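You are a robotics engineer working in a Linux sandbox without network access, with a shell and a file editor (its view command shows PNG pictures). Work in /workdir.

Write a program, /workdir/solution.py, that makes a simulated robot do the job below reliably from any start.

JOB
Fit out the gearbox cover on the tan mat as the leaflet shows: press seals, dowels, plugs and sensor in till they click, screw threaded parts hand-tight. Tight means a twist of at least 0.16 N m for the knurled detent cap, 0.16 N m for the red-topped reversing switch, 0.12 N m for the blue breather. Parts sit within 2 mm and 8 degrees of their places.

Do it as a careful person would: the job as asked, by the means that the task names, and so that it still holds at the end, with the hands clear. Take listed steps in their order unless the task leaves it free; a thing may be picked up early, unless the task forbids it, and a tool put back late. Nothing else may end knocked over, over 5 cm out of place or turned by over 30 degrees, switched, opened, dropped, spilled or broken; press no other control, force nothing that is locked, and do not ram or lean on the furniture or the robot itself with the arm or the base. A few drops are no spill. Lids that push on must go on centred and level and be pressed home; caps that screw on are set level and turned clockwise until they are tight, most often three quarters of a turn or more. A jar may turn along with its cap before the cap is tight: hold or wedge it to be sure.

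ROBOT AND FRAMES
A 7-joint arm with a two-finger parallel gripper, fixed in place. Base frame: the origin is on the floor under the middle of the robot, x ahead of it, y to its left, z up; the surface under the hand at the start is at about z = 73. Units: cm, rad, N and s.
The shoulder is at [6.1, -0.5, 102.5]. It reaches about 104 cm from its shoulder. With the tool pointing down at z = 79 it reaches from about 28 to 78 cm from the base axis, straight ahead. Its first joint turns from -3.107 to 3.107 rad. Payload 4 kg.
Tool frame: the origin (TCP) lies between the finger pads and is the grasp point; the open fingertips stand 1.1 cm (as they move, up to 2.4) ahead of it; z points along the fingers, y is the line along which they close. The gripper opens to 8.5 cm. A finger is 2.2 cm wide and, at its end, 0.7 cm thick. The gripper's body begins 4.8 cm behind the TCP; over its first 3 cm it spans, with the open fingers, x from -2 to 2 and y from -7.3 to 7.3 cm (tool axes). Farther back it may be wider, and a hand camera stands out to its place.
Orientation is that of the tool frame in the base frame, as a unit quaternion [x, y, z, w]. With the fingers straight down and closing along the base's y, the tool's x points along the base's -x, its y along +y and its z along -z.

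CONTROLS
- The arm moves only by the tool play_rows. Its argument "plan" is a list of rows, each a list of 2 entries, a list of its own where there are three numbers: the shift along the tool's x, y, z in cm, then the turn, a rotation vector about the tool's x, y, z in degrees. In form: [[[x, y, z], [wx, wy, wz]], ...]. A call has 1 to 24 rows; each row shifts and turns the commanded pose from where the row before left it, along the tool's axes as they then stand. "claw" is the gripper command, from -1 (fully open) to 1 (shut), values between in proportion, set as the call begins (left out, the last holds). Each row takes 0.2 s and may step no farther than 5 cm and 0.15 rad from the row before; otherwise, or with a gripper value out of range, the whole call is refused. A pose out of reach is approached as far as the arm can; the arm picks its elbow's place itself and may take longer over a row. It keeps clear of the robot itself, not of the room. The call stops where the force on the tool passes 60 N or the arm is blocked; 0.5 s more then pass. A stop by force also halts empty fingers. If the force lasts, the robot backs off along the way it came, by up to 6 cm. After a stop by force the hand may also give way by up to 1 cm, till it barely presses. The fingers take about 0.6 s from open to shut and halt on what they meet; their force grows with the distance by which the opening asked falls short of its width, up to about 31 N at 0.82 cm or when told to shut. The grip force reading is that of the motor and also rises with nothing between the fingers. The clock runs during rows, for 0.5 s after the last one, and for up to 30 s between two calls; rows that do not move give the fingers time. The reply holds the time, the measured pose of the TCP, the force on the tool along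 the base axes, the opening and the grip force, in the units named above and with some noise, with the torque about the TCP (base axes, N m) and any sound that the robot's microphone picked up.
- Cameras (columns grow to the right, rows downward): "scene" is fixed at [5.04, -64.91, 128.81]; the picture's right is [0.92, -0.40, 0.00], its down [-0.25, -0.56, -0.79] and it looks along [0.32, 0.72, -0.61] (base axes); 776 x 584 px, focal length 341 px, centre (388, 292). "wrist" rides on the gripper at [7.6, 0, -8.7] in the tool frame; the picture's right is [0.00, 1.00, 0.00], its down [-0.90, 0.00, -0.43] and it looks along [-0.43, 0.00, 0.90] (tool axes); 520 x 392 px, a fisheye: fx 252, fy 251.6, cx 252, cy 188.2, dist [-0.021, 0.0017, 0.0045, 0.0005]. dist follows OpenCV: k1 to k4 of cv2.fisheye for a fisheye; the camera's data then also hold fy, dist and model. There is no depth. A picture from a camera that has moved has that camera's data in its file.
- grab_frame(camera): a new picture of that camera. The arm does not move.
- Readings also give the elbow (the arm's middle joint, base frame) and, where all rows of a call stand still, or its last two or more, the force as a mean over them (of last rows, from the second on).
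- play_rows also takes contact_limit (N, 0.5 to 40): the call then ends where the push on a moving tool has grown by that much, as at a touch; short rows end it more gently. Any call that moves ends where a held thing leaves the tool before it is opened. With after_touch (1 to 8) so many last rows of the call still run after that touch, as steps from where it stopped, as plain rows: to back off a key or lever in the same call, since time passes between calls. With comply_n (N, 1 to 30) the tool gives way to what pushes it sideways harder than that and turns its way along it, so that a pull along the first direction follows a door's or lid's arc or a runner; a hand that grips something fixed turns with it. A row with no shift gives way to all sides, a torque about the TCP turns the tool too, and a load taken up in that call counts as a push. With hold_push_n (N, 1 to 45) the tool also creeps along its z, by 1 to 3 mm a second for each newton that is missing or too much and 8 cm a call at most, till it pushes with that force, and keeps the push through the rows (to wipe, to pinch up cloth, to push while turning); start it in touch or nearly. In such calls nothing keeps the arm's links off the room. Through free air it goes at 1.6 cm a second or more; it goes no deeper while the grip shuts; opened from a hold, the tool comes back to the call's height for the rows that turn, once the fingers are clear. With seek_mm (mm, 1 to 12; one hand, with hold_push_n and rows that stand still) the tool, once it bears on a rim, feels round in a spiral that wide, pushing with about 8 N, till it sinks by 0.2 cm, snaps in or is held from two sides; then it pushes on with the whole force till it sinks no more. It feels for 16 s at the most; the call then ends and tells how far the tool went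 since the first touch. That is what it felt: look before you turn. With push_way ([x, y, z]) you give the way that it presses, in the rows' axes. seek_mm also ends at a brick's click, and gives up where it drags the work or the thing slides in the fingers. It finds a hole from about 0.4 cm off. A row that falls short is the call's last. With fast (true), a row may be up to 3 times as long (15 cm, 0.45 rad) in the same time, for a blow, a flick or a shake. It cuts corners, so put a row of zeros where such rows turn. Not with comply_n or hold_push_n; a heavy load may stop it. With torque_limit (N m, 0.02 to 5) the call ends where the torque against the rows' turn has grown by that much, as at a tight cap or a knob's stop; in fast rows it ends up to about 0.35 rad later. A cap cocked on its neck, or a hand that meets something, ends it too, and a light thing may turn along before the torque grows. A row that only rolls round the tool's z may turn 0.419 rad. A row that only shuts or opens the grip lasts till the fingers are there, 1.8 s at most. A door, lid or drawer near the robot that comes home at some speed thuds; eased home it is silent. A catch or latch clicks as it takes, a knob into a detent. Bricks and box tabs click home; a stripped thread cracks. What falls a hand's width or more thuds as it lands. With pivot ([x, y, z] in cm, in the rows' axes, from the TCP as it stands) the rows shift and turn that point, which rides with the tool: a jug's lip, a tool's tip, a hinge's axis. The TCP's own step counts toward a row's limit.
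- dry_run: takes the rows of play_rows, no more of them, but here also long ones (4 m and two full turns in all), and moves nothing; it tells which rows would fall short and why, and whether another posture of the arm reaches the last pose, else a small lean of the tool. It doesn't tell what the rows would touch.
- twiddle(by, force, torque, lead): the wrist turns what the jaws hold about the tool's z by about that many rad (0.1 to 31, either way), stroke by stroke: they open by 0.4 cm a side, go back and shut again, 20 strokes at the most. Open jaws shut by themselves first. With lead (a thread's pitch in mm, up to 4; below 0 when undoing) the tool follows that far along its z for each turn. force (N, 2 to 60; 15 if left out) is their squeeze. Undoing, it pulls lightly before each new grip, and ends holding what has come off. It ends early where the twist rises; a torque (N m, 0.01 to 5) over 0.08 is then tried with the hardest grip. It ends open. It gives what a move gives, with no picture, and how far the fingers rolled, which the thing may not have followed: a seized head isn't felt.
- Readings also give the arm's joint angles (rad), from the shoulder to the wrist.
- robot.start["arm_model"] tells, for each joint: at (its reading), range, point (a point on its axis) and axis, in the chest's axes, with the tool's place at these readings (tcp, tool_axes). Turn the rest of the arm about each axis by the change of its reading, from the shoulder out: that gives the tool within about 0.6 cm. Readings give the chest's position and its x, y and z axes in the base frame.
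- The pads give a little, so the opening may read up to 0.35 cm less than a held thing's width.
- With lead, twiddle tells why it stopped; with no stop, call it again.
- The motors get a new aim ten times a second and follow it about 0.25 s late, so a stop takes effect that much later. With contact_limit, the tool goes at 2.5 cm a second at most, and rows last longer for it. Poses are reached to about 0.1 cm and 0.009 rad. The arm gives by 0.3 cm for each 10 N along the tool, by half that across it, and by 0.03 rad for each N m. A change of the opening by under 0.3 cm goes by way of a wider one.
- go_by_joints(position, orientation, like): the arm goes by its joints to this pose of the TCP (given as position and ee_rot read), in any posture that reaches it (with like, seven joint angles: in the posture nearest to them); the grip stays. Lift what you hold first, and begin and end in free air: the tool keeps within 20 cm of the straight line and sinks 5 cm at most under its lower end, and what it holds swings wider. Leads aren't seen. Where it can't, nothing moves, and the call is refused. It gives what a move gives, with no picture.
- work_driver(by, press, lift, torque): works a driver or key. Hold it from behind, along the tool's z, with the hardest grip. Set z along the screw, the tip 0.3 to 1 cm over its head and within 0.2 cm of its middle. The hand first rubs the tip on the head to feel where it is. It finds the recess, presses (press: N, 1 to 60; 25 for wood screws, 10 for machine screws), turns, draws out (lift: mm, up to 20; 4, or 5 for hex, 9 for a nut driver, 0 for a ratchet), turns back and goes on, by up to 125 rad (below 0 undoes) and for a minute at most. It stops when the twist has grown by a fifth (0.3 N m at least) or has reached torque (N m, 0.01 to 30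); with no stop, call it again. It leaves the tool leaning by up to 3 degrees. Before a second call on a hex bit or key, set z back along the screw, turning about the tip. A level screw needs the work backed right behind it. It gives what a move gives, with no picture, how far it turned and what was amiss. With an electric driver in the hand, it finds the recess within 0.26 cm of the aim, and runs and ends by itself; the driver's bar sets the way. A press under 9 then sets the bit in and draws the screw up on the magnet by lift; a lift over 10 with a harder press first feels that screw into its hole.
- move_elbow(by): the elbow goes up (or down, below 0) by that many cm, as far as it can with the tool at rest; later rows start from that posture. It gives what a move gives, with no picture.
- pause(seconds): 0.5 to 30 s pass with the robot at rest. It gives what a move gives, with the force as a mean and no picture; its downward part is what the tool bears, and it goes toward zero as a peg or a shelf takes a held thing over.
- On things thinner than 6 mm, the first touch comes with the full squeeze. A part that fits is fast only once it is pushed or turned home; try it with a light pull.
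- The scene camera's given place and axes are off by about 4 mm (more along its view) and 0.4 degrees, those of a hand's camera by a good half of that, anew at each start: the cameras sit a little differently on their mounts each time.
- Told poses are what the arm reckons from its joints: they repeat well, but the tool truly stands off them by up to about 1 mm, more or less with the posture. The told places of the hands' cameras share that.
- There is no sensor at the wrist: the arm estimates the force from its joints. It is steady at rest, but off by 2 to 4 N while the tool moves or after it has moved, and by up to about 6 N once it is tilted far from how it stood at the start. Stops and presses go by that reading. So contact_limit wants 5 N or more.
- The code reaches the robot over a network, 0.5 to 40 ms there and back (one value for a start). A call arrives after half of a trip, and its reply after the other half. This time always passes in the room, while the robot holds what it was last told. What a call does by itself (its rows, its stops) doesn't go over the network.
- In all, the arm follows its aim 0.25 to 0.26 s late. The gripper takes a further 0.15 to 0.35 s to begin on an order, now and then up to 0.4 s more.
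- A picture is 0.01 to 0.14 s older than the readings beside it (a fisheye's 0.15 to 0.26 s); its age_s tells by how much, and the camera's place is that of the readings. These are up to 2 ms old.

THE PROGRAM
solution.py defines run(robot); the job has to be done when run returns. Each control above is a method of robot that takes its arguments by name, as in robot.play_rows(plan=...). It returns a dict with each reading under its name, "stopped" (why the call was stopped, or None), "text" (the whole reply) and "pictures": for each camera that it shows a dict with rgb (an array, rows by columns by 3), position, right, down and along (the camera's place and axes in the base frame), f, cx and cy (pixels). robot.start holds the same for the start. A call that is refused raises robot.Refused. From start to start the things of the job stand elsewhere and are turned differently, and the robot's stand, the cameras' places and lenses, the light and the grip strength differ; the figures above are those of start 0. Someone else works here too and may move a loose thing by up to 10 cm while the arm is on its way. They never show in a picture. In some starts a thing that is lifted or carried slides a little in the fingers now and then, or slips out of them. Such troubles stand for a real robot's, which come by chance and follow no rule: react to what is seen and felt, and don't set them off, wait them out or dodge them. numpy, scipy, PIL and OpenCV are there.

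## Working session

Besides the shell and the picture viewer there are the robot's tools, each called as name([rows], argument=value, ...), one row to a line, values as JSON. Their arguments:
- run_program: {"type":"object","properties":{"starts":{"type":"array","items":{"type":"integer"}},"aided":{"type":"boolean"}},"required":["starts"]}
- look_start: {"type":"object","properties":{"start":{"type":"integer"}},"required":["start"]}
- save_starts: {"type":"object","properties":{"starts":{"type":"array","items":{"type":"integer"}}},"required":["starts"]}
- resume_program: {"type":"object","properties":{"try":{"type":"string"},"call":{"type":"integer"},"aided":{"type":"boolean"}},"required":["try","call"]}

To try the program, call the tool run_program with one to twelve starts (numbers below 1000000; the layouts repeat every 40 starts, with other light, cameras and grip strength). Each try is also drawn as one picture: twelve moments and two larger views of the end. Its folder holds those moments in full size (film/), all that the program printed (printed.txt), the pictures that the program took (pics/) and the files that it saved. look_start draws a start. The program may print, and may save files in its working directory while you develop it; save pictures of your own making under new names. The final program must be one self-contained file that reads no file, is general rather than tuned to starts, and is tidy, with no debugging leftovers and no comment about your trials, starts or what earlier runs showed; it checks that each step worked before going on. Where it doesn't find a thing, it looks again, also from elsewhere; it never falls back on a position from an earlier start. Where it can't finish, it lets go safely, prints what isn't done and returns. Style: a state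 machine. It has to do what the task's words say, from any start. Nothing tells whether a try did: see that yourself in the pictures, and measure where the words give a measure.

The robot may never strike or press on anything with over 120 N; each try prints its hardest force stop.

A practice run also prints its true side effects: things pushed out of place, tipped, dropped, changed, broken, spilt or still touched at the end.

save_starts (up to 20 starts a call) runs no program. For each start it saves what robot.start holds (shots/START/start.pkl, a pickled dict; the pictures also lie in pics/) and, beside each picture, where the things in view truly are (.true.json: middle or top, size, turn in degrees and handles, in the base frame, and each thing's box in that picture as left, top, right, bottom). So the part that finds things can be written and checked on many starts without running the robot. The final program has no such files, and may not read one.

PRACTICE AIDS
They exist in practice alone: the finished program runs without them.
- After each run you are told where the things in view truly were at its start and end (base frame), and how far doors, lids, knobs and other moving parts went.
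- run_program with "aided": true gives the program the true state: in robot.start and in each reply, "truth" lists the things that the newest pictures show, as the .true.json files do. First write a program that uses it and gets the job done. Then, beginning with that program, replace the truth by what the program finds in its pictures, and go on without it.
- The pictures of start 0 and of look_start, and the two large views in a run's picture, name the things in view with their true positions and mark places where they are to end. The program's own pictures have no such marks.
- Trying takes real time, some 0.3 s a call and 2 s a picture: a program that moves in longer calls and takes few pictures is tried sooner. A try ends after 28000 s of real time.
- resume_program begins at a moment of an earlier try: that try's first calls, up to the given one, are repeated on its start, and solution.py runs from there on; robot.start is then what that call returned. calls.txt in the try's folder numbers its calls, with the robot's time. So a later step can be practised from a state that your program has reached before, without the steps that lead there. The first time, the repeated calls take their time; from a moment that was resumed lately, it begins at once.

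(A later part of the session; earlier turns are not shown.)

```bash
cd /workdir && ls && wc -l src/*.py dev/*.py && cat build.sh
```

```text
build.sh
dev
log.txt
pics
runs
shots
solution.py
src
start0
summ.py
   370 src/10_base.py
   273 src/20_world.py
   241 src/30_vision.py
   165 src/35_search.py
   243 src/40_plan.py
   402 src/50_job.py
    60 dev/ba.py
    18 dev/cf.py
    46 dev/collect.py
    34 dev/ev_near.py
    33 dev/ev_plan.py
    20 dev/ev_survey.py
    15 dev/geo.py
    26 dev/learn.py
    39 dev/samples.py
    24 dev/sum.py
    10 dev/t1.py
    32 dev/t2.py
    56 dev/trace.py
    80 dev/vlib.py
    19 dev/x1.py
    26 dev/x2.py
    29 dev/x3.py
    56 dev/x4.py
    47 dev/xlib.py
  2364 total
#!/bin/sh
# build.sh [dev files...]: concatenates the sources (and optional dev add-ons) into solution.py
cd /workdir && cat src/*.py "$@" > solution.py && python3 -c "import solution" && rm -rf __pycache__ && wc -l solution.py
```

```bash
cd /workdir && cat src/10_base.py
```

```text
"""Fit out the gearbox cover in the order of its leaflet.

Units are cm, rad and N. The cover's frame has its origin midway between the dowel
bores, x towards the leaflet and y to the left; heights are those of the base frame.
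"""
from collections import namedtuple

import cv2
import numpy as np
from scipy.optimize import least_squares
from scipy.spatial.transform import Rotation

TABLE = 73.0
UP = np.array([0.0, 0.0, 1.0])

Bore = namedtuple("Bore", "x y rim radius boss")
BORES = {
    "large": Bore(0.2, 8.8, 76.94, 2.41, 3.0),
    "small": Bore(3.4, 1.6, 76.94, 1.81, 2.4),
    "detent": Bore(5.0, -4.6, 78.54, 0.79, 1.5),
    "vent": Bore(1.2, -9.8, 78.23, 0.65, 1.2),
    "switch": Bore(-5.2, -11.2, 77.62, 0.85, 1.6),
    "sensor": Bore(-1.8, -3.6, 78.02, 0.85, 1.4),
    "dowel 1": Bore(-5.8, 12.7, 77.33, 0.73, 1.3),
    "dowel 2": Bore(5.8, -12.7, 77.33, 0.73, 1.3),
    "port 1": Bore(6.4, 6.2, 77.23, 1.07, 1.6),
    "port 2": Bore(-6.0, 7.0, 77.23, 1.07, 1.6),
    "port 3": Bore(-5.2, 1.8, 77.23, 1.07, 1.6),
}


# ---------------------------------------------------------------- geometry

def wrap(angle):
    return (angle + np.pi) % (2 * np.pi) - np.pi


def turn_z(angle):
    c, s = np.cos(angle), np.sin(angle)
    return np.array([[c, -s, 0.0], [s, c, 0.0], [0.0, 0.0, 1.0]])


def flat(angle):
    return np.array([np.cos(angle), np.sin(angle), 0.0])


def at_height(point, z):
    return np.array([point[0], point[1], z], float)


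def ring(count):
    angles = np.linspace(0, 2 * np.pi, count, endpoint=False)
    return np.stack([np.cos(angles), np.sin(angles), 0 * angles], 1)


def box_points(xs, ys, zs, step):
    """A grid of points that fills a box."""
    axes = [np.linspace(a, b, int(abs(b - a) / step) + 2) for a, b in (xs, ys, zs)]
    return np.stack(np.meshgrid(*axes), -1).reshape(-1, 3)


class Frame:
    """A level frame: a place on the floor plan and a turn about the vertical."""

    def __init__(self, x, y, angle):
        self.origin, self.angle, self.axes = np.array([x, y, 0.0]), angle, turn_z(angle)

    def to_base(self, points):
        return np.asarray(points, float) @ self.axes.T + self.origin

    def to_local(self, points):
        return (np.asarray(points, float) - self.origin) @ self.axes


# ---------------------------------------------------------------- the arm

SHOULDER = np.array([6.1, -0.5, 102.5])
WRIST_TO_TCP = 30.95
ARM_SPAN = (24.0, 72.0)
MAX_SWIVEL = 2.6
FULL_OPENING = 8.5

# Heading is the direction in which the hand camera stands off the tool's axis;
# tilt swings the fingers towards that side, about the line along which they close.
Pose = namedtuple("Pose", "point heading tilt")


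def tool_axes(heading, tilt):
    lean = Rotation.from_euler("y", tilt).as_matrix()
    return turn_z(heading) @ np.diag([1.0, -1.0, -1.0]) @ lean


def bearing_of(point):
    return np.arctan2(point[1] - SHOULDER[1], point[0] - SHOULDER[0])


def wrist_of(pose):
    return pose.point - WRIST_TO_TCP * tool_axes(pose.heading, pose.tilt)[:, 2]


def reachable(pose):
    wrist = wrist_of(pose)
    return (ARM_SPAN[0] < np.linalg.norm(wrist - SHOULDER) < ARM_SPAN[1]
            and abs(pose.heading - bearing_of(wrist)) < MAX_SWIVEL)


def within_reach(pose):
    """The pose, shifted level by as much as the arm's length asks."""
    x, y, z = wrist_of(pose) - SHOULDER
    limits = np.sqrt(np.maximum(np.square(np.add(ARM_SPAN, [0, 0.7])) - z * z, 1))
    out = np.hypot(x, y)
    return shifted(pose, np.array([x, y, 0]) * (np.clip(out, *limits) / out - 1))


def fingertip(opening):
    """How far the fingertips stand ahead of the TCP."""
    return np.sqrt(32.5 - (opening / 2 - 0.63) ** 2) - 3.3


def between(a, b, share):
    return Pose(*(u + (v - u) * share for u, v in zip(a, b)))


def shifted(pose, shift):
    return pose._replace(point=pose.point + shift)


class Arm:
    """Moves the tool through poses and keeps the newest readings."""

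    STILL = [[0.0, 0.0, 0.0], [0.0, 0.0, 0.0]]

    def __init__(self, robot):
        self.robot = robot
        self.sounds = []
        self.read(robot.start)

    def read(self, reply):
        self.reply = reply
        self.point = np.array(reply["position"], float)
        self.axes = Rotation.from_quat(reply["ee_rot"]).as_matrix()
        self.opening, self.squeeze = reply["grip_width"], reply["grip_force"]
        self.joints = reply["joint angles"]
        self.stopped = reply["stopped"]
        self.sounds += [line for line in reply["text"].split("\n") if line.startswith("heard")]
        heading = np.arctan2(self.axes[0, 1], -self.axes[1, 1])
        expected = bearing_of(self.point) + self.joints[6]
        heading = expected + wrap(heading - expected)
        tilt = np.arctan2(self.axes[:, 2] @ flat(heading), -self.axes[2, 2])
        self.pose = Pose(self.point, heading, tilt)

    def heard(self, *words):
        return any(word in sound for sound in self.sounds for word in words)

    def play(self, rows, opening=None, **options):
        if opening is not None:
            options["claw"] = float(np.clip(1 - 2 * opening / FULL_OPENING, -1, 1))
        for first in range(0, len(rows), 24):
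            self.read(self.robot.play_rows(plan=rows[first:first + 24], **options))
            if self.stopped:
                return False
        return True

    def wait(self, rows=1, **options):
        return self.play([self.STILL] * rows, **options)

    def go(self, *poses, step=4.5, rest=0, **options):
        """Along straight lines through the poses; False if the call was stopped."""
        poses = (self.pose,) + poses
        lengths = [max(np.linalg.norm(b.point - a.point) / step,
                       np.hypot(b.heading - a.heading, b.tilt - a.tilt) / 0.125) + 1e-6
                   for a, b in zip(poses, poses[1:])]
        way = np.r_[0, np.cumsum(lengths)]
        table = np.array([np.r_[pose.point, pose.heading, pose.tilt] for pose in poses])
        rows, point, axes = [], self.point, self.axes
        for at in np.linspace(0, way[-1], int(way[-1]) + 2)[1:]:
            via = np.array([np.interp(at, way, column) for column in table.T])
            spin = Rotation.from_matrix(axes.T @ tool_axes(*via[3:])).as_rotvec()
            spin *= min(1.0, 0.148 / (np.linalg.norm(spin) + 1e-9))
            rows.append([(axes.T @ (via[:3] - point)).tolist(), np.degrees(spin).tolist()])
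            point, axes = via[:3], axes @ Rotation.from_rotvec(spin).as_matrix()
        return self.play(rows + [self.STILL] * rest, **options)

    def settle(self, pose, within=0.05):
        """Works off what friction leaves of a move."""
        for _ in range(3):
            if np.linalg.norm((self.point - pose.point)[:2]) < within:
                break
            self.go(pose)

    def unfold(self, point):
        """To a point in free air, with the elbow up and the wrist joint in mid-range."""
        heading = bearing_of(point)
        try:
            self.read(self.robot.go_by_joints(
                position=[float(v) for v in point],
                orientation=Rotation.from_matrix(tool_axes(heading, 0)).as_quat().tolist(),
                like=[float(heading), 0.3, 0.0, 1.5, 0.0, 1.3, 0.0]))
        except self.robot.Refused:
            self.go(Pose(point, heading, 0.0))


# ---------------------------------------------------------------- the hand camera

def finger_boxes(opening):
    """The gripper's moving parts as (x, y, z) ranges in the tool frame."""
    half, tip = opening / 2, fingertip(opening)
    for side in (-1, 1):
        for wide, inner, outer, low, high in ((1.1, 0.0, 0.7, 0.0, 3.8),
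                                              (1.1, 0.7, 1.35, 0.65, 2.0),
                                              (1.2, 0.7, 1.9, 2.0, 3.2),
                                              (1.35, 0.7, 2.5, 3.2, 4.4),
                                              (1.95, 0.1, 1.4, 3.85, 5.3)):
            yield (-wide, wide), (side * (half + inner), side * (half + outer)), (tip - high, tip - low)


class View:
    """One picture of the hand camera. The mount is its shift and turn from the told place."""

    def __init__(self, picture, arm, mount):
        self.picture = picture
        self.rgb = np.asarray(picture["rgb"], np.float32)
        self.grey = np.log(cv2.GaussianBlur(self.rgb.mean(2), (0, 0), 0.6) + 12)
        self.pose, self.tool, self.opening = arm.pose, (arm.point, arm.axes), arm.opening
        self.remount(mount)
        self.free = self.unblocked()

    def remount(self, mount):
        told = np.stack([self.picture[key] for key in ("right", "down", "along")], 1)
        self.eye = self.picture["position"] + told @ mount[:3]
        self.axes = told @ Rotation.from_rotvec(mount[3:]).as_matrix()

    def lens(self, angle):
        k, square = self.picture["dist"], angle * angle
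        return 1 + square * (k[0] + square * (k[1] + square * (k[2] + square * k[3])))

    def project(self, points):
        p, pic = (points - self.eye) @ self.axes, self.picture
        off = np.hypot(p[..., 0], p[..., 1]) + 1e-9
        angle = np.minimum(np.arctan2(off, p[..., 2]), 1.5)
        scale = angle * self.lens(angle) / off
        return np.stack([pic["cx"] + pic["f"] * scale * p[..., 0],
                         pic["cy"] + pic["fy"] * scale * p[..., 1]], -1)

    def rays(self, pixels):
        pic = self.picture
        x, y = (pixels[..., 0] - pic["cx"]) / pic["f"], (pixels[..., 1] - pic["cy"]) / pic["fy"]
        angle = bent = np.hypot(x, y) + 1e-9
        for _ in range(3):
            angle = bent / self.lens(angle)
        scale = np.sin(angle) / bent
        return np.stack([x * scale, y * scale, np.cos(angle)], -1) @ self.axes.T

    def on_level(self, pixels, z):
        rays = self.rays(pixels)
        return self.eye + rays * ((z - self.eye[2]) / np.minimum(rays[..., 2], -1e-3))[..., None]

    def unblocked(self):
        """The pixels that show neither the gripper nor the lens's dark rim."""
        rows, columns = self.grey.shape
        free = np.zeros((rows, columns), np.uint8)
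        cv2.circle(free, (int(self.picture["cx"]), int(self.picture["cy"])), 258, 1, -1)
        free[[0, -1]] = free[:, [0, -1]] = 0
        point, axes = self.tool
        knuckle = fingertip(self.opening) - 4.3
        links = [((-2.0, 2.0), (y, y + 2.5), (-9.0, knuckle)) for y in (-7.5, -5.0, 2.5, 5.0)]
        links.append(((-2.0, 2.0), (-2.5, 2.5), (-9.0, -4.6)))
        for box in links + list(finger_boxes(self.opening)):
            pixels = self.project(point + box_points(*box, 2.0) @ axes.T)
            cv2.fillConvexPoly(free, cv2.convexHull(pixels.round().astype(np.int32)), 0)
        return cv2.erode(free, np.ones((5, 5), np.uint8)).astype(np.float32)

    def sees(self, pixels):
        return sample(self.free, pixels) > 0.99


def sample(image, pixels, method=cv2.INTER_LINEAR):
    """Interpolated values of an image at an array of pixel places."""
    shape, count = pixels.shape[:-1], pixels[..., 0].size
    grid = np.zeros((count // 1024 + 1, 1024, 2), np.float32)
    grid.reshape(-1, 2)[:count] = pixels.reshape(-1, 2)
    values = cv2.remap(image, grid, None, method)
    return values.reshape(-1, *image.shape[2:])[:count].reshape(shape + image.shape[2:])


# ---------------------------------------------------------------- finding the cover

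def bore_centre(cover, name):
    bore = BORES[name]
    return cover.to_base([bore.x, bore.y, bore.rim])


def search_cover(view):
    """Matches the pattern of dark bores; gives the best frame and its score."""
    cell, half = 0.25, 220
    corner = view.on_level(np.array([view.picture["cx"], view.picture["cy"] - 30]), 77.4)[:2] - half * cell
    x, y = np.meshgrid(*(corner[:, None] + cell * np.arange(2 * half)))
    maps = {}
    for name, bore in BORES.items():
        pixels = view.project(np.stack([x, y, 0 * x + bore.rim], -1))
        grey, seen = sample(view.grey, pixels), view.sees(pixels)
        sides = []
        for way in ring(8):
            grid = np.zeros((41, 41), np.float32)
            for radius, sign in ((bore.radius + 0.25, 1), (bore.radius - 0.4, -1)):
                column, row = (20 + way[:2] * radius / cell).round().astype(int)
                grid[row, column] += sign
            sides.append(cv2.filter2D(grey, -1, grid))
        contrast = np.sort(sides, 0)[:3].mean(0)
        maps[name] = np.clip(contrast / (0.15 if bore.radius > 1.5 else 0.35), 0, 1) * seen
    maps = {name: cv2.dilate(m.astype(np.float32), np.ones((3, 3))) + 0.2 * m.astype(np.float32)
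            for name, m in maps.items()}
    best = (-1.0, None)
    for angle in np.radians(np.arange(-180, 180, 1.5)):
        total = np.zeros((2 * half - 120,) * 2, np.float32)
        for name, bore in BORES.items():
            column, row = (60 + turn_z(angle)[:2, :2] @ [bore.x, bore.y] / cell).round().astype(int)
            total += maps[name][row:row + len(total), column:column + len(total)]
        _, score, _, place = cv2.minMaxLoc(total)
        if score > best[0]:
            best = (score, Frame(*(corner + (np.array(place) + 60) * cell), angle))
    return best[1], best[0] / (1.2 * len(BORES))


def rim_pixels(view, centre, radius, reach):
    """Where a bore's dark inside meets its bright rim, within reach of the expected circle."""
    ways, radii = ring(32), radius + np.linspace(-reach, reach, 25)
    pixels = view.project(centre + ways[:, None] * radii[:, None])
    slope = np.gradient(np.exp(sample(view.grey, pixels)), axis=1)
    peak = slope.max(1, keepdims=True)
    weight = np.clip(slope - 0.6 * peak, 0, None) + 1e-9
    good = (view.sees(pixels).all(1) & (peak[:, 0] > 0.35 * np.median(peak))
            & (peak[:, 0] > 0) & (abs(slope.argmax(1) - 12) < 12))
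    found = (weight * radii).sum(1) / weight.sum(1)
    return view.project(centre + ways * found[:, None])[good]


def rim_misfit(view, pixels, centre, radius):
    """Distances in pixels of rim points from a circle; blur may widen all of them alike."""
    off = np.linalg.norm(view.on_level(pixels, centre[2]) - centre, axis=1) - radius
    return (off - 0.8 * off.mean()) * view.picture["f"] / np.linalg.norm(centre - view.eye)


def fit_cover(views, cover, mount):
    """Refines the cover's frame and the camera's mount together."""
    values = np.r_[cover.origin[:2], cover.angle, mount]
    spread = np.r_[[0.3] * 3, [0.004] * 3]

    def apply(values):
        for view in views:
            view.remount(values[3:])
        return Frame(*values[:3])

    def misfit(values):
        frame = apply(values)
        parts = [rim_misfit(view, pixels, bore_centre(frame, name), BORES[name].radius)
                 for view, name, pixels in rims]
        return np.concatenate(parts + [values[3:] / spread])

    for reach in (0.6, 0.45, 0.3, 0.2):
        frame = apply(values)
        rims = [(view, name, rim_pixels(view, bore_centre(frame, name), bore.radius, reach))
                for view in views for name, bore in BORES.items()]
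        rims = [rim for rim in rims if len(rim[2]) >= 26]
        if len(rims) < 5:
            return cover, mount, np.inf
        fit = least_squares(misfit, values, loss="soft_l1", f_scale=0.3,
                            x_scale=np.r_[0.1, 0.1, 0.01, spread], max_nfev=15)
        values = fit.x
    return apply(values), values[3:], np.median(abs(fit.fun))
```

```bash
cd /workdir && cat src/20_world.py
```

```text
# ---------------------------------------------------------------- the parts

# A part is a stack of convex prisms on its own z axis, with its foot at the origin.
# The marks are discs on a prism's upper and lower face, as (radius, look).
Prism = namedtuple("Prism", "outline low high wall face above below", defaults=[(), ()])
CIRCLE = ring(20)[:, :2]


class Kind:
    """A kind of part.

    Width is what the jaws close on, hold the fingertips' height above the foot, flats the
    angle between the ways in which the jaws can close, rest the slope of its axis when it lies.
    """

    def __init__(self, name, stack, width=0.0, hold=0.0, flats=0.0, rest=0.0):
        self.name, self.stack, self.length = name, stack, stack[-1].high
        self.width, self.hold, self.flats, self.rest = width, hold, flats, rest
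        self.reversible = len(stack) == 1 and stack[0].above == stack[0].below
        self.looks = {look for prism in stack for look in (prism.wall, prism.face, *dict(prism.above).values())}


def drum(radius, *rest):
    return Prism(radius * CIRCLE, *rest)


def block(xs, ys, low, high, wall, face):
    corners = [(xs[0], ys[0]), (xs[1], ys[0]), (xs[1], ys[1]), (xs[0], ys[1])]
    return Prism(np.array(corners), low, high, wall, face)


def bearing(name, radius, height, hole):
    marks = (radius - 0.28, "cage"), (hole + 0.28, "steel"), (hole, "hole")
    return Kind(name, [drum(radius, 0, height, "mirror", "steel", marks, marks)], 2 * radius, 0.75)


def seal(name, radius, height, hole, look):
    above, below = [(hole, "hole")], [(radius - 0.4, look), (hole, "hole")]
    return Kind(name, [drum(radius, 0, height, look, look, above, below)], 2 * radius, 0.4)


EAR = np.vstack([1.2 * ring(20)[:11] @ turn_z(np.pi / 2).T,
                 0.7 * ring(12)[:7] @ turn_z(-np.pi / 2).T + [2.1, 0, 0]])[:, :2]
LARGE_BEARING = bearing("large ball bearing", 2.35, 1.5, 1.2)
SMALL_BEARING = bearing("small ball bearing", 1.75, 1.4, 0.8)
LARGE_SEAL = seal("large oil seal", 2.85, 1.2, 1.15, "brown")
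SMALL_SEAL = seal("small oil seal", 2.25, 1.1, 0.85, "black")
PLUNGER = Kind("detent plunger",
               [drum(0.73, 0, 1.1, "mirror", "steel"), drum(0.41, 1.1, 3.8, "stem", "steel")],
               0.82, 2.55, rest=-0.12)
SPRING = Kind("green detent spring", [drum(0.7, 0, 2.6, "green", "green")], 1.42, 1.55)
CAP = Kind("knurled detent cap", [drum(1.53, 0, 2.7, "knurl", "brass", [], [(0.8, "hole")])], 3.08, 1.2)
BREATHER = Kind("blue breather",
                [drum(0.55, 0, 1.1, "stem", "steel"), drum(0.85, 1.1, 1.95, "stem", "steel"),
                 drum(1.25, 1.95, 3.15, "blue", "blue"), drum(0.8, 3.15, 3.4, "blue", "blue")],
                2.48, 2.0, rest=0.35)
SWITCH = Kind("red-topped reversing switch",
              [drum(0.8, 0, 0.9, "stem", "steel"),
               Prism(1.56 * ring(6)[:, :2], 0.9, 2.2, "mirror", "steel"),
               drum(0.9, 2.2, 3.3, "red", "red")],
              2.68, 1.15, flats=np.pi / 3)
SENSOR = Kind("black speed sensor",
              [drum(0.8, 0, 1.7, "black", "black"), Prism(EAR, 1.7, 2.1, "black", "black"),
               block((-0.75, 0.75), (-0.9, 0.9), 2.1, 3.6, "black", "black"),
               block((-0.5, 0.5), (-0.7, 0.7), 3.6, 4.4, "grey", "grey")],
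              1.65, 2.4, flats=np.pi / 2)
DOWEL = Kind("hollow dowel", [drum(0.7, 0, 2.2, "black", "black")], 1.4, 1.3)
PLUG = Kind("yellow port plug",
            [drum(1.0, 0, 0.85, "yellow", "yellow"), drum(1.5, 0.85, 1.7, "yellow", "yellow", [(1.22, "cup")])],
            2.96, 0.92)


class Part:
    """A part where it was seen: the middle of its foot, and its axes as columns."""

    def __init__(self, kind, foot, axes=np.eye(3), score=0.0, shown=0.0):
        self.kind, self.foot, self.axes = kind, np.array(foot, float), axes
        self.score, self.shown = score, shown
        self.middle = self.foot + axes[:, 2] * kind.length / 2
        self.corners = np.vstack([self.place(p.outline, z) for p in kind.stack for z in (p.low, p.high)])
        self.floor = self.corners[:, 2].min()
        self.on_mat = abs(self.floor - TABLE) < 1e-3
        self.standing = self.on_mat and axes[2, 2] > 0.999
        (x, y), radius = cv2.minEnclosingCircle(self.corners[:, :2].astype(np.float32))
        self.post = x, y, radius, self.corners[:, 2].max()

    def place(self, outline, z):
        return self.foot + np.c_[outline, np.full(len(outline), z)] @ self.axes.T

    def moved(self, shift, score=0.0, shown=0.0):
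        return Part(self.kind, self.foot + shift, self.axes, score, shown)

    def turned(self, angle, pivot):
        return Part(self.kind, pivot + turn_z(angle) @ (self.foot - pivot), turn_z(angle) @ self.axes)


# ---------------------------------------------------------------- the station

# Fixed things in the cover's frame, as x range, y range and top.
PLATE = ((-9.2, 9.2), (-15.2, 15.2), 73.7)
CASTING = ((-8.0, 8.0), (-14.2, 14.2), 76.2)
RACK = ((-8.0, 9.5), (-22.4, -18.8), 74.5)
SURROUNDINGS = (((-40.0, 40.0), (-120.0, -39.0), 84.0), ((33.0, 60.0), (-120.0, 120.0), 200.0),
                ((-22.0, 32.0), (41.0, 120.0), 76.5), ((8.0, 32.0), (48.0, 120.0), 100.0))
MAT = ((-21.5, 31.5), (-36.0, 35.9))
BENCH = ((-22.4, 32.4), (-36.9, 38.1))
LEAFLET_HALF, LEAFLET_DEPTH, LEAFLET_TOP, LEAFLET_LEAN = 21.0, 19.3, 99.5, np.radians(30)


def inside(points, xs, ys, margin=0.0):
    return ((points[..., 0] > xs[0] + margin) & (points[..., 0] < xs[1] - margin)
            & (points[..., 1] > ys[0] + margin) & (points[..., 1] < ys[1] - margin))


class Solid:
    """A box that stands on the table, its front leaning back by an angle."""

    def __init__(self, frame, xs, ys, top, lean=0.0):
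        normals = np.array([[-np.cos(lean), 0, np.sin(lean)], [1, 0, 0], [0, -1, 0], [0, 1, 0], [0, 0, 1]])
        corners = np.array([[xs[0], ys[0], TABLE], [xs[1], ys[1], top]])[[0, 1, 0, 1, 1]]
        self.normals = normals @ frame.axes.T
        self.offsets = (self.normals * frame.to_base(corners)).sum(1)

    def gap(self, points, stretch=1.0):
        """Signed distance, in which height above the top counts by the stretch."""
        off = points @ self.normals.T - self.offsets
        off[..., -1] *= stretch
        return np.linalg.norm(np.maximum(off, 0), axis=-1) + np.minimum(off.max(-1), 0)

    def hides(self, eye, points, margin=0.0):
        """Whether it stands between the eye and the points."""
        enter, leave = 0.0, 1.0
        for normal, offset in zip(self.normals, self.offsets + margin):
            along = (points - eye) @ normal + 1e-9
            share = (offset - eye @ normal) / along
            enter = np.maximum(enter, np.where(along < 0, share, 0))
            leave = np.minimum(leave, np.where(along > 0, share, 1))
        return enter < leave


def post_gap(points, x, y, radius, top, stretch):
    """Signed distance from an upright cylinder."""
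    side, above = np.hypot(points[..., 0] - x, points[..., 1] - y) - radius, (points[..., 2] - top) * stretch
    return np.hypot(np.maximum(side, 0), np.maximum(above, 0)) + np.minimum(np.maximum(side, above), 0)


def hand_points(opening):
    """The hand as balls in the tool frame: their middles and radii."""
    fingers = np.vstack([box_points(*box, 1.1) for box in finger_boxes(opening)])
    swing = 0.58 - np.arcsin((opening / 2 - 0.57) / 5.75)
    joints = np.array([[opening / 2 + 2.55, fingertip(opening) - 5.1],
                       [3.06 + 3.17 * np.cos(swing), -8.35 + 3.17 * np.sin(swing)], [3.06, -8.35]])
    links = np.vstack([np.linspace(joints[0], joints[1], 6), np.linspace(joints[1], joints[2], 4)])
    balls = [(x, side * y, z, 0.7) for x in (-0.75, 0.75) for side in (-1, 1) for y, z in links]
    balls += [(x, y, z, 1.3) for x in (-0.8, 0.8) for y in (-2.4, -0.8, 0.8, 2.4) for z in (-5.9, -7.5)]
    balls += [(0, 0, z, 4.6) for z in (-12, -15, -19, -24, -29, -33)]
    balls += [(x, y, -9.6, 2.2) for x in (4.5, 7.8) for y in (-0.8, 0.8)]
    balls += [(5.6, y, -17.5, 2.4) for y in (-3, 0, 3)]
    balls = np.vstack([np.c_[fingers, np.zeros(len(fingers))], balls])
    return balls[:, :3], balls[:, 3]


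def in_base(poses, points):
    """Points of the tool frame at each of the poses."""
    return np.array([pose.point + points @ tool_axes(pose.heading, pose.tilt).T for pose in poses])


def densely(poses):
    """The path through the poses in short steps that the arm can reach."""
    path = []
    for a, b in zip(poses, poses[1:]):
        turn = np.hypot(b.heading - a.heading, b.tilt - a.tilt)
        count = int(np.ceil(max(np.linalg.norm(b.point - a.point) / 2.0, turn / 0.06) - 1e-6))
        path += [within_reach(between(a, b, (i + 1) / count)) for i in range(count)]
    return path


class Station:
    """What is known of the room: the cover, the leaflet, and loose and fitted parts."""

    def __init__(self, cover):
        self.cover = cover
        self.fixtures = [Solid(cover, *box) for box in (PLATE, CASTING, RACK)]
        self.surroundings = [Solid(cover, *box) for box in SURROUNDINGS]
        self.bosses = [Part(Kind(name, [drum(bore.boss, 0, bore.rim - CASTING[2], "steel", "steel")]),
                            at_height(bore_centre(cover, name), CASTING[2])) for name, bore in BORES.items()]
        self.loose = []
        self.fitted = []
        self.place_leaflet(10.5, 0.0, 0.0, LEAFLET_HALF + 11)

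    def place_leaflet(self, x, y, angle, half=LEAFLET_HALF):
        self.leaflet_place = x, y, angle, half
        frame = Frame(*self.cover.to_base([x, y, 0])[:2], self.cover.angle + angle)
        self.leaflet = Solid(frame, (0, LEAFLET_DEPTH), (-half, half), LEAFLET_TOP, LEAFLET_LEAN)

    def can_hold(self, part):
        """Whether a part could be where it seems to be."""
        return (inside(self.cover.to_local(part.middle), *BENCH) and self.leaflet.gap(part.middle) > 0
                and self.fixtures[1].gap(part.middle) > 0
                and all(np.linalg.norm(other.middle - part.middle) > 1.3 for other in self.loose + self.fitted))

    def at_bore(self, name):
        """A bore's boss and the parts that are in it."""
        centre = bore_centre(self.cover, name)
        return [part for part in self.bosses + self.fitted if np.linalg.norm((part.foot - centre)[:2]) < 0.5]

    def gap(self, points, skip=(), stretch=1.0):
        """Distance of points from all that stands on the table."""
        gaps = [solid.gap(points, stretch) for solid in self.fixtures + self.surroundings + [self.leaflet]]
        posts = [part.post for part in self.bosses + self.loose + self.fitted if part not in skip]
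        low = points[..., 2].min()
        return np.min(gaps + [post_gap(points, *post, stretch) for post in posts if post[3] > low - 4], 0)

    def room(self, poses, opening, skip=(), stretch=4.0):
        """For each pose, the hand's distance from the nearest thing.

        Heights are known better than places, so that under the fingers counts by the stretch.
        """
        middles, radii = hand_points(opening)
        points, sharp = in_base(poses, middles), radii == 0
        gaps = self.gap(points, skip, np.where(sharp, stretch, 1))
        return (np.minimum(gaps, (points[..., 2] - TABLE) * np.where(sharp, 6, 1)) - radii).min(1)

    def viewpoint(self, target, distance, swivel=0.0):
        """A free pose from which the camera looks down at a point as steeply as it can."""
        eye, sight = np.array([7.6, 0, -8.7]), np.array([-0.21, 0, 0.978])
        options = []
        for farther in (0, 5, 10, 16):
            for off in np.radians(np.arange(-90, 91, 15)):
                for tilt in np.radians(np.arange(0, 49, 6)):
                    heading = bearing_of(target) + swivel + off
                    point = target - tool_axes(heading, tilt) @ (eye + (distance + farther) * sight)
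                    pose = Pose(point, heading, tilt)
                    if reachable(pose):
                        options.append((abs(tilt - 0.2) + 0.3 * abs(off) + 0.05 * farther, pose))
        options.sort(key=lambda option: option[0])
        return next((pose for _, pose in options if self.room([pose], FULL_OPENING)[0] > 2.5), None)

    def route(self, start, goal, opening, load=None):
        """A path to the goal over the things in between, as low as is safe.

        The load is the held part's corners in the tool frame.
        """
        def room(poses):
            gaps = self.room(poses, opening, stretch=1.0)
            return gaps if load is None else np.minimum(gaps, self.gap(in_base(poses, load)).min(1))

        ends = room([start, goal]) - 0.1
        front = [self.cover.to_base([min(x, -2.0), y, 0])
                 for x, y, _ in (self.cover.to_local(pose.point) for pose in (start, goal))]
        detours = [[], front[:1], front[1:], front]
        lowest = min(start.point[2], goal.point[2])
        if np.linalg.norm((goal.point - start.point)[:2]) > 8:
            hanging = hand_points(opening)[0] if load is None else load
            drop = max(pose.point[2] - in_base([pose], hanging)[..., 2].min() for pose in (start, goal))
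            lowest = max(lowest, TABLE + (5 if load is None else 3) + drop)
        best = (-np.inf, [])
        for lift, detour in ((lift, d) for lift in np.arange(0, 30, 1.5) for d in detours[:1 + 3 * (lift > 7)]):
            height = lowest + lift
            stops = [start.point] + detour + [goal.point]
            way = np.r_[0, np.cumsum([np.linalg.norm((b - a)[:2]) + 1e-3 for a, b in zip(stops, stops[1:])])]
            poses = [between(start, goal, share) for share in way / way[-1]]
            poses = [pose._replace(point=at_height(stop, max(height, pose.point[2]))) for pose, stop in zip(poses, stops)]
            path = densely([start] + poses + [goal]) or [goal]
            need = [end + 0.25 * np.linalg.norm([via.point - pose.point for via in path], axis=1)
                    for end, pose in zip(ends, (start, goal))]
            spare = (room(path) - np.minimum(np.minimum(*need), 1.0)).min()
            if spare >= 0:
                return path
            best = max(best, (spare, path), key=lambda option: option[0])
        return best[1]
```

```bash
cd /workdir && cat src/30_vision.py
```

```text
# ---------------------------------------------------------------- seeing parts

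# Each surface's colour against the mat's, as three clouds. A cloud is its share, then the
# mean and the spread of lightness, redness and blueness.
COLOURS = {
    "mat": ((0.62, 0.10, 0.00, 0.00, 0.05, 0.02, 0.02),
            (0.35, 0.10, 0.00, 0.00, 0.05, 0.02, 0.02),
            (0.03, -0.13, 0.00, 0.00, 0.10, 0.02, 0.02)),
    "bench": ((0.66, 0.30, -0.02, 0.22, 0.06, 0.02, 0.02),
              (0.19, 0.15, -0.01, 0.08, 0.05, 0.02, 0.03),
              (0.15, 0.22, -0.01, 0.14, 0.06, 0.02, 0.03)),
    "beyond": ((0.44, -0.14, -0.01, 0.25, 0.14, 0.02, 0.03),
               (0.29, -0.07, -0.29, 0.06, 0.06, 0.02, 0.02),
               (0.27, -0.68, -0.01, 0.12, 0.36, 0.02, 0.07)),
    "fixture": ((0.49, 0.44, -0.03, 0.22, 0.22, 0.02, 0.03),
                (0.39, -0.16, -0.01, 0.07, 0.25, 0.02, 0.12),
                (0.12, -0.14, -0.08, -0.39, 0.19, 0.03, 0.10)),
    "steel": ((0.59, -0.03, -0.01, 0.12, 0.20, 0.02, 0.07),
              (0.23, 0.50, -0.03, 0.19, 0.23, 0.03, 0.04),
              (0.18, -0.36, 0.13, 0.13, 0.20, 0.11, 0.04)),
    "mirror": ((0.74, -0.12, 0.00, 0.00, 0.13, 0.02, 0.04),
               (0.18, 0.03, -0.01, 0.11, 0.14, 0.02, 0.05),
               (0.08, 0.37, -0.03, 0.18, 0.17, 0.04, 0.04)),
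    "stem": ((0.45, 0.00, 0.00, 0.04, 0.11, 0.02, 0.06),
             (0.30, 0.23, -0.02, 0.19, 0.24, 0.02, 0.04),
             (0.25, -0.30, 0.00, 0.11, 0.15, 0.02, 0.07)),
    "cage": ((0.63, -0.19, -0.02, 0.13, 0.34, 0.02, 0.08),
             (0.26, -0.14, -0.04, -0.10, 0.32, 0.02, 0.08),
             (0.11, 0.49, -0.08, 0.01, 0.14, 0.04, 0.13)),
    "black": ((0.63, -0.50, -0.01, 0.01, 0.33, 0.02, 0.05),
              (0.25, -0.41, -0.01, 0.16, 0.21, 0.02, 0.03),
              (0.12, -1.12, -0.02, 0.08, 0.18, 0.03, 0.04)),
    "grey": ((0.50, 0.50, -0.02, 0.23, 0.13, 0.02, 0.02),
             (0.29, 0.04, -0.01, 0.18, 0.25, 0.02, 0.03),
             (0.21, -0.23, 0.00, 0.11, 0.34, 0.02, 0.05)),
    "brown": ((0.64, -0.21, 0.28, 0.06, 0.16, 0.03, 0.02),
              (0.19, -0.19, 0.09, 0.03, 0.18, 0.07, 0.04),
              (0.17, -0.79, 0.22, -0.01, 0.17, 0.06, 0.03)),
    "green": ((0.37, -0.33, -0.20, -0.07, 0.34, 0.10, 0.06),
              (0.37, -0.56, -0.49, -0.22, 0.26, 0.07, 0.04),
              (0.26, -0.54, -0.66, -0.32, 0.21, 0.06, 0.04)),
    "knurl": ((0.68, -0.37, 0.02, -0.28, 0.10, 0.02, 0.07),
              (0.27, -0.14, 0.01, -0.07, 0.11, 0.02, 0.06),
              (0.05, 0.00, -0.05, -0.18, 0.12, 0.03, 0.06)),
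    "brass": ((0.70, -0.12, -0.05, -0.22, 0.21, 0.03, 0.06),
              (0.17, 0.42, -0.15, -0.13, 0.13, 0.04, 0.08),
              (0.12, 0.52, -0.07, 0.19, 0.09, 0.03, 0.07)),
    "blue": ((0.45, -0.08, 0.07, 0.78, 0.10, 0.02, 0.07),
             (0.42, -0.14, 0.07, 0.48, 0.29, 0.02, 0.12),
             (0.13, -0.07, 0.02, 0.14, 0.19, 0.02, 0.09)),
    "red": ((0.41, -0.02, 0.25, 0.11, 0.30, 0.15, 0.05),
            (0.39, -0.11, 0.67, 0.09, 0.11, 0.08, 0.03),
            (0.20, -0.47, 0.56, 0.05, 0.14, 0.12, 0.03)),
    "yellow": ((0.45, 0.14, -0.11, -0.34, 0.10, 0.04, 0.10),
               (0.30, -0.19, -0.03, -0.17, 0.22, 0.03, 0.11),
               (0.26, -0.26, -0.09, -0.46, 0.17, 0.03, 0.09)),
    "cup": ((0.57, 0.01, -0.11, -0.45, 0.15, 0.02, 0.06),
            (0.22, 0.15, -0.09, -0.26, 0.10, 0.05, 0.06),
            (0.21, -0.50, -0.10, -0.58, 0.17, 0.03, 0.09)),
}
TELLING = ("brown", "green", "blue", "red")
EDGE_WEIGHT = 20.0
ANY_COLOUR = 2.5
DOUBT = 1.0
SAME_COLOUR = np.float32([0.1, 0.03, 0.04])


def window(image, corner, size):
    """A piece of an image, zero beyond its border."""
    return cv2.warpAffine(image, np.float32([[1, 0, -corner[0]], [0, 1, -corner[1]]]), tuple(size),
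                          flags=cv2.INTER_NEAREST)


def paint(canvas, view, part, corner=0, scale=1):
    """Draws a part, far prisms first, each face with a value of its own; gives the values' looks."""
    def fill(points, look):
        looks.append(look)
        pixels = ((view.project(points) - corner + 0.5) * scale - 0.5) * 16
        cv2.fillConvexPoly(canvas, cv2.convexHull(pixels.round().astype(np.int32)), len(looks) - 1, shift=4)

    looks = ["hole"]
    level = (view.eye - part.foot) @ part.axes[:, 2]
    for prism in sorted(part.kind.stack, key=lambda p: -abs((p.low + p.high) / 2 - level)):
        fill(np.vstack([part.place(prism.outline, z) for z in (prism.low, prism.high)]), prism.wall)
        if not prism.low < level < prism.high:
            z, marks = (prism.high, prism.above) if level > prism.low else (prism.low, prism.below)
            if prism.face != prism.wall:
                fill(part.place(prism.outline, z), prism.face)
            for radius, look in marks:
                fill(part.place(radius * CIRCLE, z), look)
    return looks


def silhouette(view, parts):
    """The pixels that the parts cover, and those next to them."""
    canvas = np.zeros(view.grey.shape, np.uint8)
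    for part in parts:
        paint(canvas, view, part)
    return cv2.dilate(canvas, np.ones((5, 5), np.uint8)) > 0


def edges(layers, soften):
    """The layers' edges as vectors at twice their angle, so that the sign of a step doesn't count."""
    slopes = [cv2.Sobel(layer, -1, 1, 0, scale=0.125) + 1j * cv2.Sobel(layer, -1, 0, 1, scale=0.125)
              for layer in layers]
    doubled = sum(slope * slope for slope in slopes)
    doubled = doubled / (np.sqrt(abs(doubled)) + 1e-6) / (np.sqrt(abs(doubled)) * soften + 1)
    return np.dstack([doubled.real, doubled.imag]).astype(np.float32)


class Scene:
    """A view in colours relative to the mat's, with the odds of each look at each pixel.

    The cover and the rack are left out, unless an earlier view from the same place shows them bare.
    """

    def __init__(self, view, station, earlier=None):
        self.view, self.known = view, {}
        rows, columns = view.grey.shape
        pixels = np.stack(np.meshgrid(np.arange(columns), np.arange(rows)), -1)
        table = view.on_level(pixels, TABLE)
        local = station.cover.to_local(table)
        covered = silhouette(view, station.bosses + station.fitted)
        for solid in station.fixtures:
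            covered |= solid.hides(view.eye, table, 0.2)
        self.uncovered = (view.free > 0) & ~covered
        self.usable = (view.free > 0) & ~station.leaflet.hides(view.eye, table, 0.3)
        self.open = self.uncovered & self.usable
        self.colours = self.relative(self.uncovered & inside(local, *MAT, 0.5))
        grounds = {"mat": inside(local, *MAT, -0.3) & ~covered,
                   "bench": ~inside(local, *MAT, 0.3) & inside(local, *BENCH, -0.4) & ~covered,
                   "beyond": ~inside(local, *BENCH, 0.4) & ~covered, "fixture": covered}
        self.ground = np.max([np.where(where, self.likelihood(name), 0) for name, where in grounds.items()], 0)
        light, red, blue = np.moveaxis(self.colours, 2, 0)
        self.edges = edges([light, 2 * red, 2 * blue], 5.0)
        if earlier:
            pixels = earlier.project(view.on_level(pixels, CASTING[2] + 0.4))
            bare = covered & self.usable & earlier.sees(pixels) & ~silhouette(view, station.fitted)
            self.compare(sample(Scene(earlier, station).colours, pixels), bare)
        self.ground = np.maximum(self.ground, ANY_COLOUR)
        self.edges *= self.open[..., None]
        self.explain([])

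    def compare(self, before, bare):
        """Takes the colours that these pixels had before as their ground."""
        near = np.ones((3, 3), np.uint8)
        off = np.maximum(cv2.erode(before, near) - self.colours, self.colours - cv2.dilate(before, near))
        off = np.square(np.maximum(off, 0) / SAME_COLOUR).sum(-1)
        self.ground = np.where(bare, -np.log(SAME_COLOUR.prod() * (1 + off / 7) ** 5), self.ground)
        self.edges[bare & (cv2.dilate(off, near) < 3)] = 0
        self.open = self.open | bare

    def relative(self, on_mat):
        """Lightness, redness and blueness against the mat nearby."""
        rgb = cv2.GaussianBlur(self.view.rgb, (0, 0), 0.6) + 1
        hue = np.log(rgb[..., [0, 2]] / rgb[..., [1]])
        tan = on_mat & (hue[..., 0] > 0.06) & (hue[..., 1] < -0.15)
        tan = tan if tan.any() else on_mat | True
        weight = np.float32(on_mat & (np.linalg.norm(hue - np.median(hue[tan], 0), axis=2) < 0.11))
        mat = ((cv2.GaussianBlur(rgb * weight[..., None], (0, 0), 14) + 1e-3 * np.median(rgb[tan], 0))
               / (cv2.GaussianBlur(weight, (0, 0), 14) + 1e-3)[..., None])
        red, green, blue = np.moveaxis(rgb / mat, 2, 0)
        light = (red + green + blue) / 3
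        return np.stack([np.log(light + 0.1), (red - green + (blue - green) / 3) / (light + 0.2),
                         (blue - green) / (light + 0.2)], -1)

    def likelihood(self, name):
        total = 0
        for cloud in np.float32(COLOURS[name]):
            off = np.square((self.colours - cloud[1:4]) / cloud[4:]).sum(-1)
            total = total + cloud[0] / cloud[4:].prod() * (1 + off / 7) ** -5
        return np.log(total + 1e-2)

    def odds(self, look):
        """Log odds of a look against the ground; before a fixture only a telling colour counts."""
        if look not in self.known:
            odds = np.clip(self.likelihood(look) - self.ground, -3, 3) - DOUBT
            self.known[look] = np.float32(np.where(self.open, odds, np.maximum(odds, 0) * (look in TELLING)))
        return self.known[look]

    def explain(self, parts):
        """Keeps the pixels of these parts out of further matches."""
        self.unexplained = np.float32(self.usable & ~silhouette(self.view, parts))

    def oddities(self, kinds):
        """The unexplained pixels that look like one of these kinds."""
        looks = set().union(*(kind.looks for kind in kinds)) - {"hole"}
        return np.float32(np.max([self.odds(look) for look in looks], 0) > 1) * self.unexplained

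    def shows(self, point, steepness=0.6):
        ray, (column, row) = point - self.view.eye, self.view.project(point)
        return -ray[2] > steepness * np.linalg.norm(ray) and -20 < column < 540 and -20 < row < 330

    def shows_well(self, part):
        clear = sample(self.unexplained * self.open, self.view.project(part.corners)).mean()
        return self.shows(part.middle, 0.7) and clear > 0.7 and np.linalg.norm(part.middle - self.view.eye) < 36

    def match(self, part, shifts):
        """For the part at each of the shifts: how well it fits, and the pixels that it would show."""
        view = self.view
        pixels = view.project(part.corners)
        corner = np.floor(pixels.min(0)).astype(int) - 2
        size = np.ceil(pixels.max(0)).astype(int) + 3 - corner
        canvas = np.zeros(3 * size[::-1], np.uint8)
        looks = paint(canvas, view, part, corner, 3)
        layers = {value: cv2.resize(np.float32(canvas == value), tuple(size), interpolation=cv2.INTER_AREA)
                  for value in np.flatnonzero(np.bincount(canvas.ravel()))}
        moves = view.project(part.middle + shifts) - view.project(part.middle)
        low = np.floor(moves.min(0)).astype(int) - 2
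        span = np.ceil(moves.max(0)).astype(int) + 2 - low

        unexplained = window(self.unexplained, corner + low, size + span)

        def correlate(image, layer):
            piece = (window(image, corner + low, size + span).T * unexplained.T).T
            return cv2.matchTemplate(piece, layer, cv2.TM_CCORR)

        fit = EDGE_WEIGHT * correlate(self.edges, edges(layers.values(), 0.0))
        fit += sum(correlate(self.odds(looks[value]), layer) for value, layer in layers.items() if looks[value] != "hole")
        shown = correlate(self.open.view(np.uint8), 1 - layers[0])
        return sample(np.dstack([fit, shown]), moves - low, cv2.INTER_CUBIC).T


def find_leaflet(scenes, cover):
    """The front middle and turn of the leaflet's white stand, in the cover's frame."""
    front, side = np.arange(-20.0, 21, 2), np.arange(0.5, 16, 1.0)
    edge = np.vstack([np.c_[0 * front, front], np.c_[side, 0 * side + LEAFLET_HALF], np.c_[side, 0 * side - LEAFLET_HALF]])
    inward = np.repeat([[0.5, 0], [0, -0.5], [0, 0.5]], [len(front), len(side), len(side)], 0)
    places = box_points((8, 17), (-12, 12), (TABLE, TABLE), 0.25)[::2]
    best = (0.0, None)
    for angle in np.radians(np.arange(-7, 7.5, 1.0)):
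        total = 0
        for scene in scenes:
            whiteness = np.where(scene.uncovered, np.clip(scene.colours[..., 2] / 0.15, 0, 1), np.nan)
            sides = [np.c_[edge + way * inward, 0 * edge[:, 0]] @ turn_z(angle).T for way in (1, -1)]
            inner, outer = (sample(whiteness, scene.view.project(cover.to_base(places[:, None] + s))) for s in sides)
            total = total + np.nansum(inner - outer, 1)
        best = max(best, (total.max(), (*places[total.argmax(), :2], angle)), key=lambda option: option[0])
    return best[1] if best[0] > 15 else None
```

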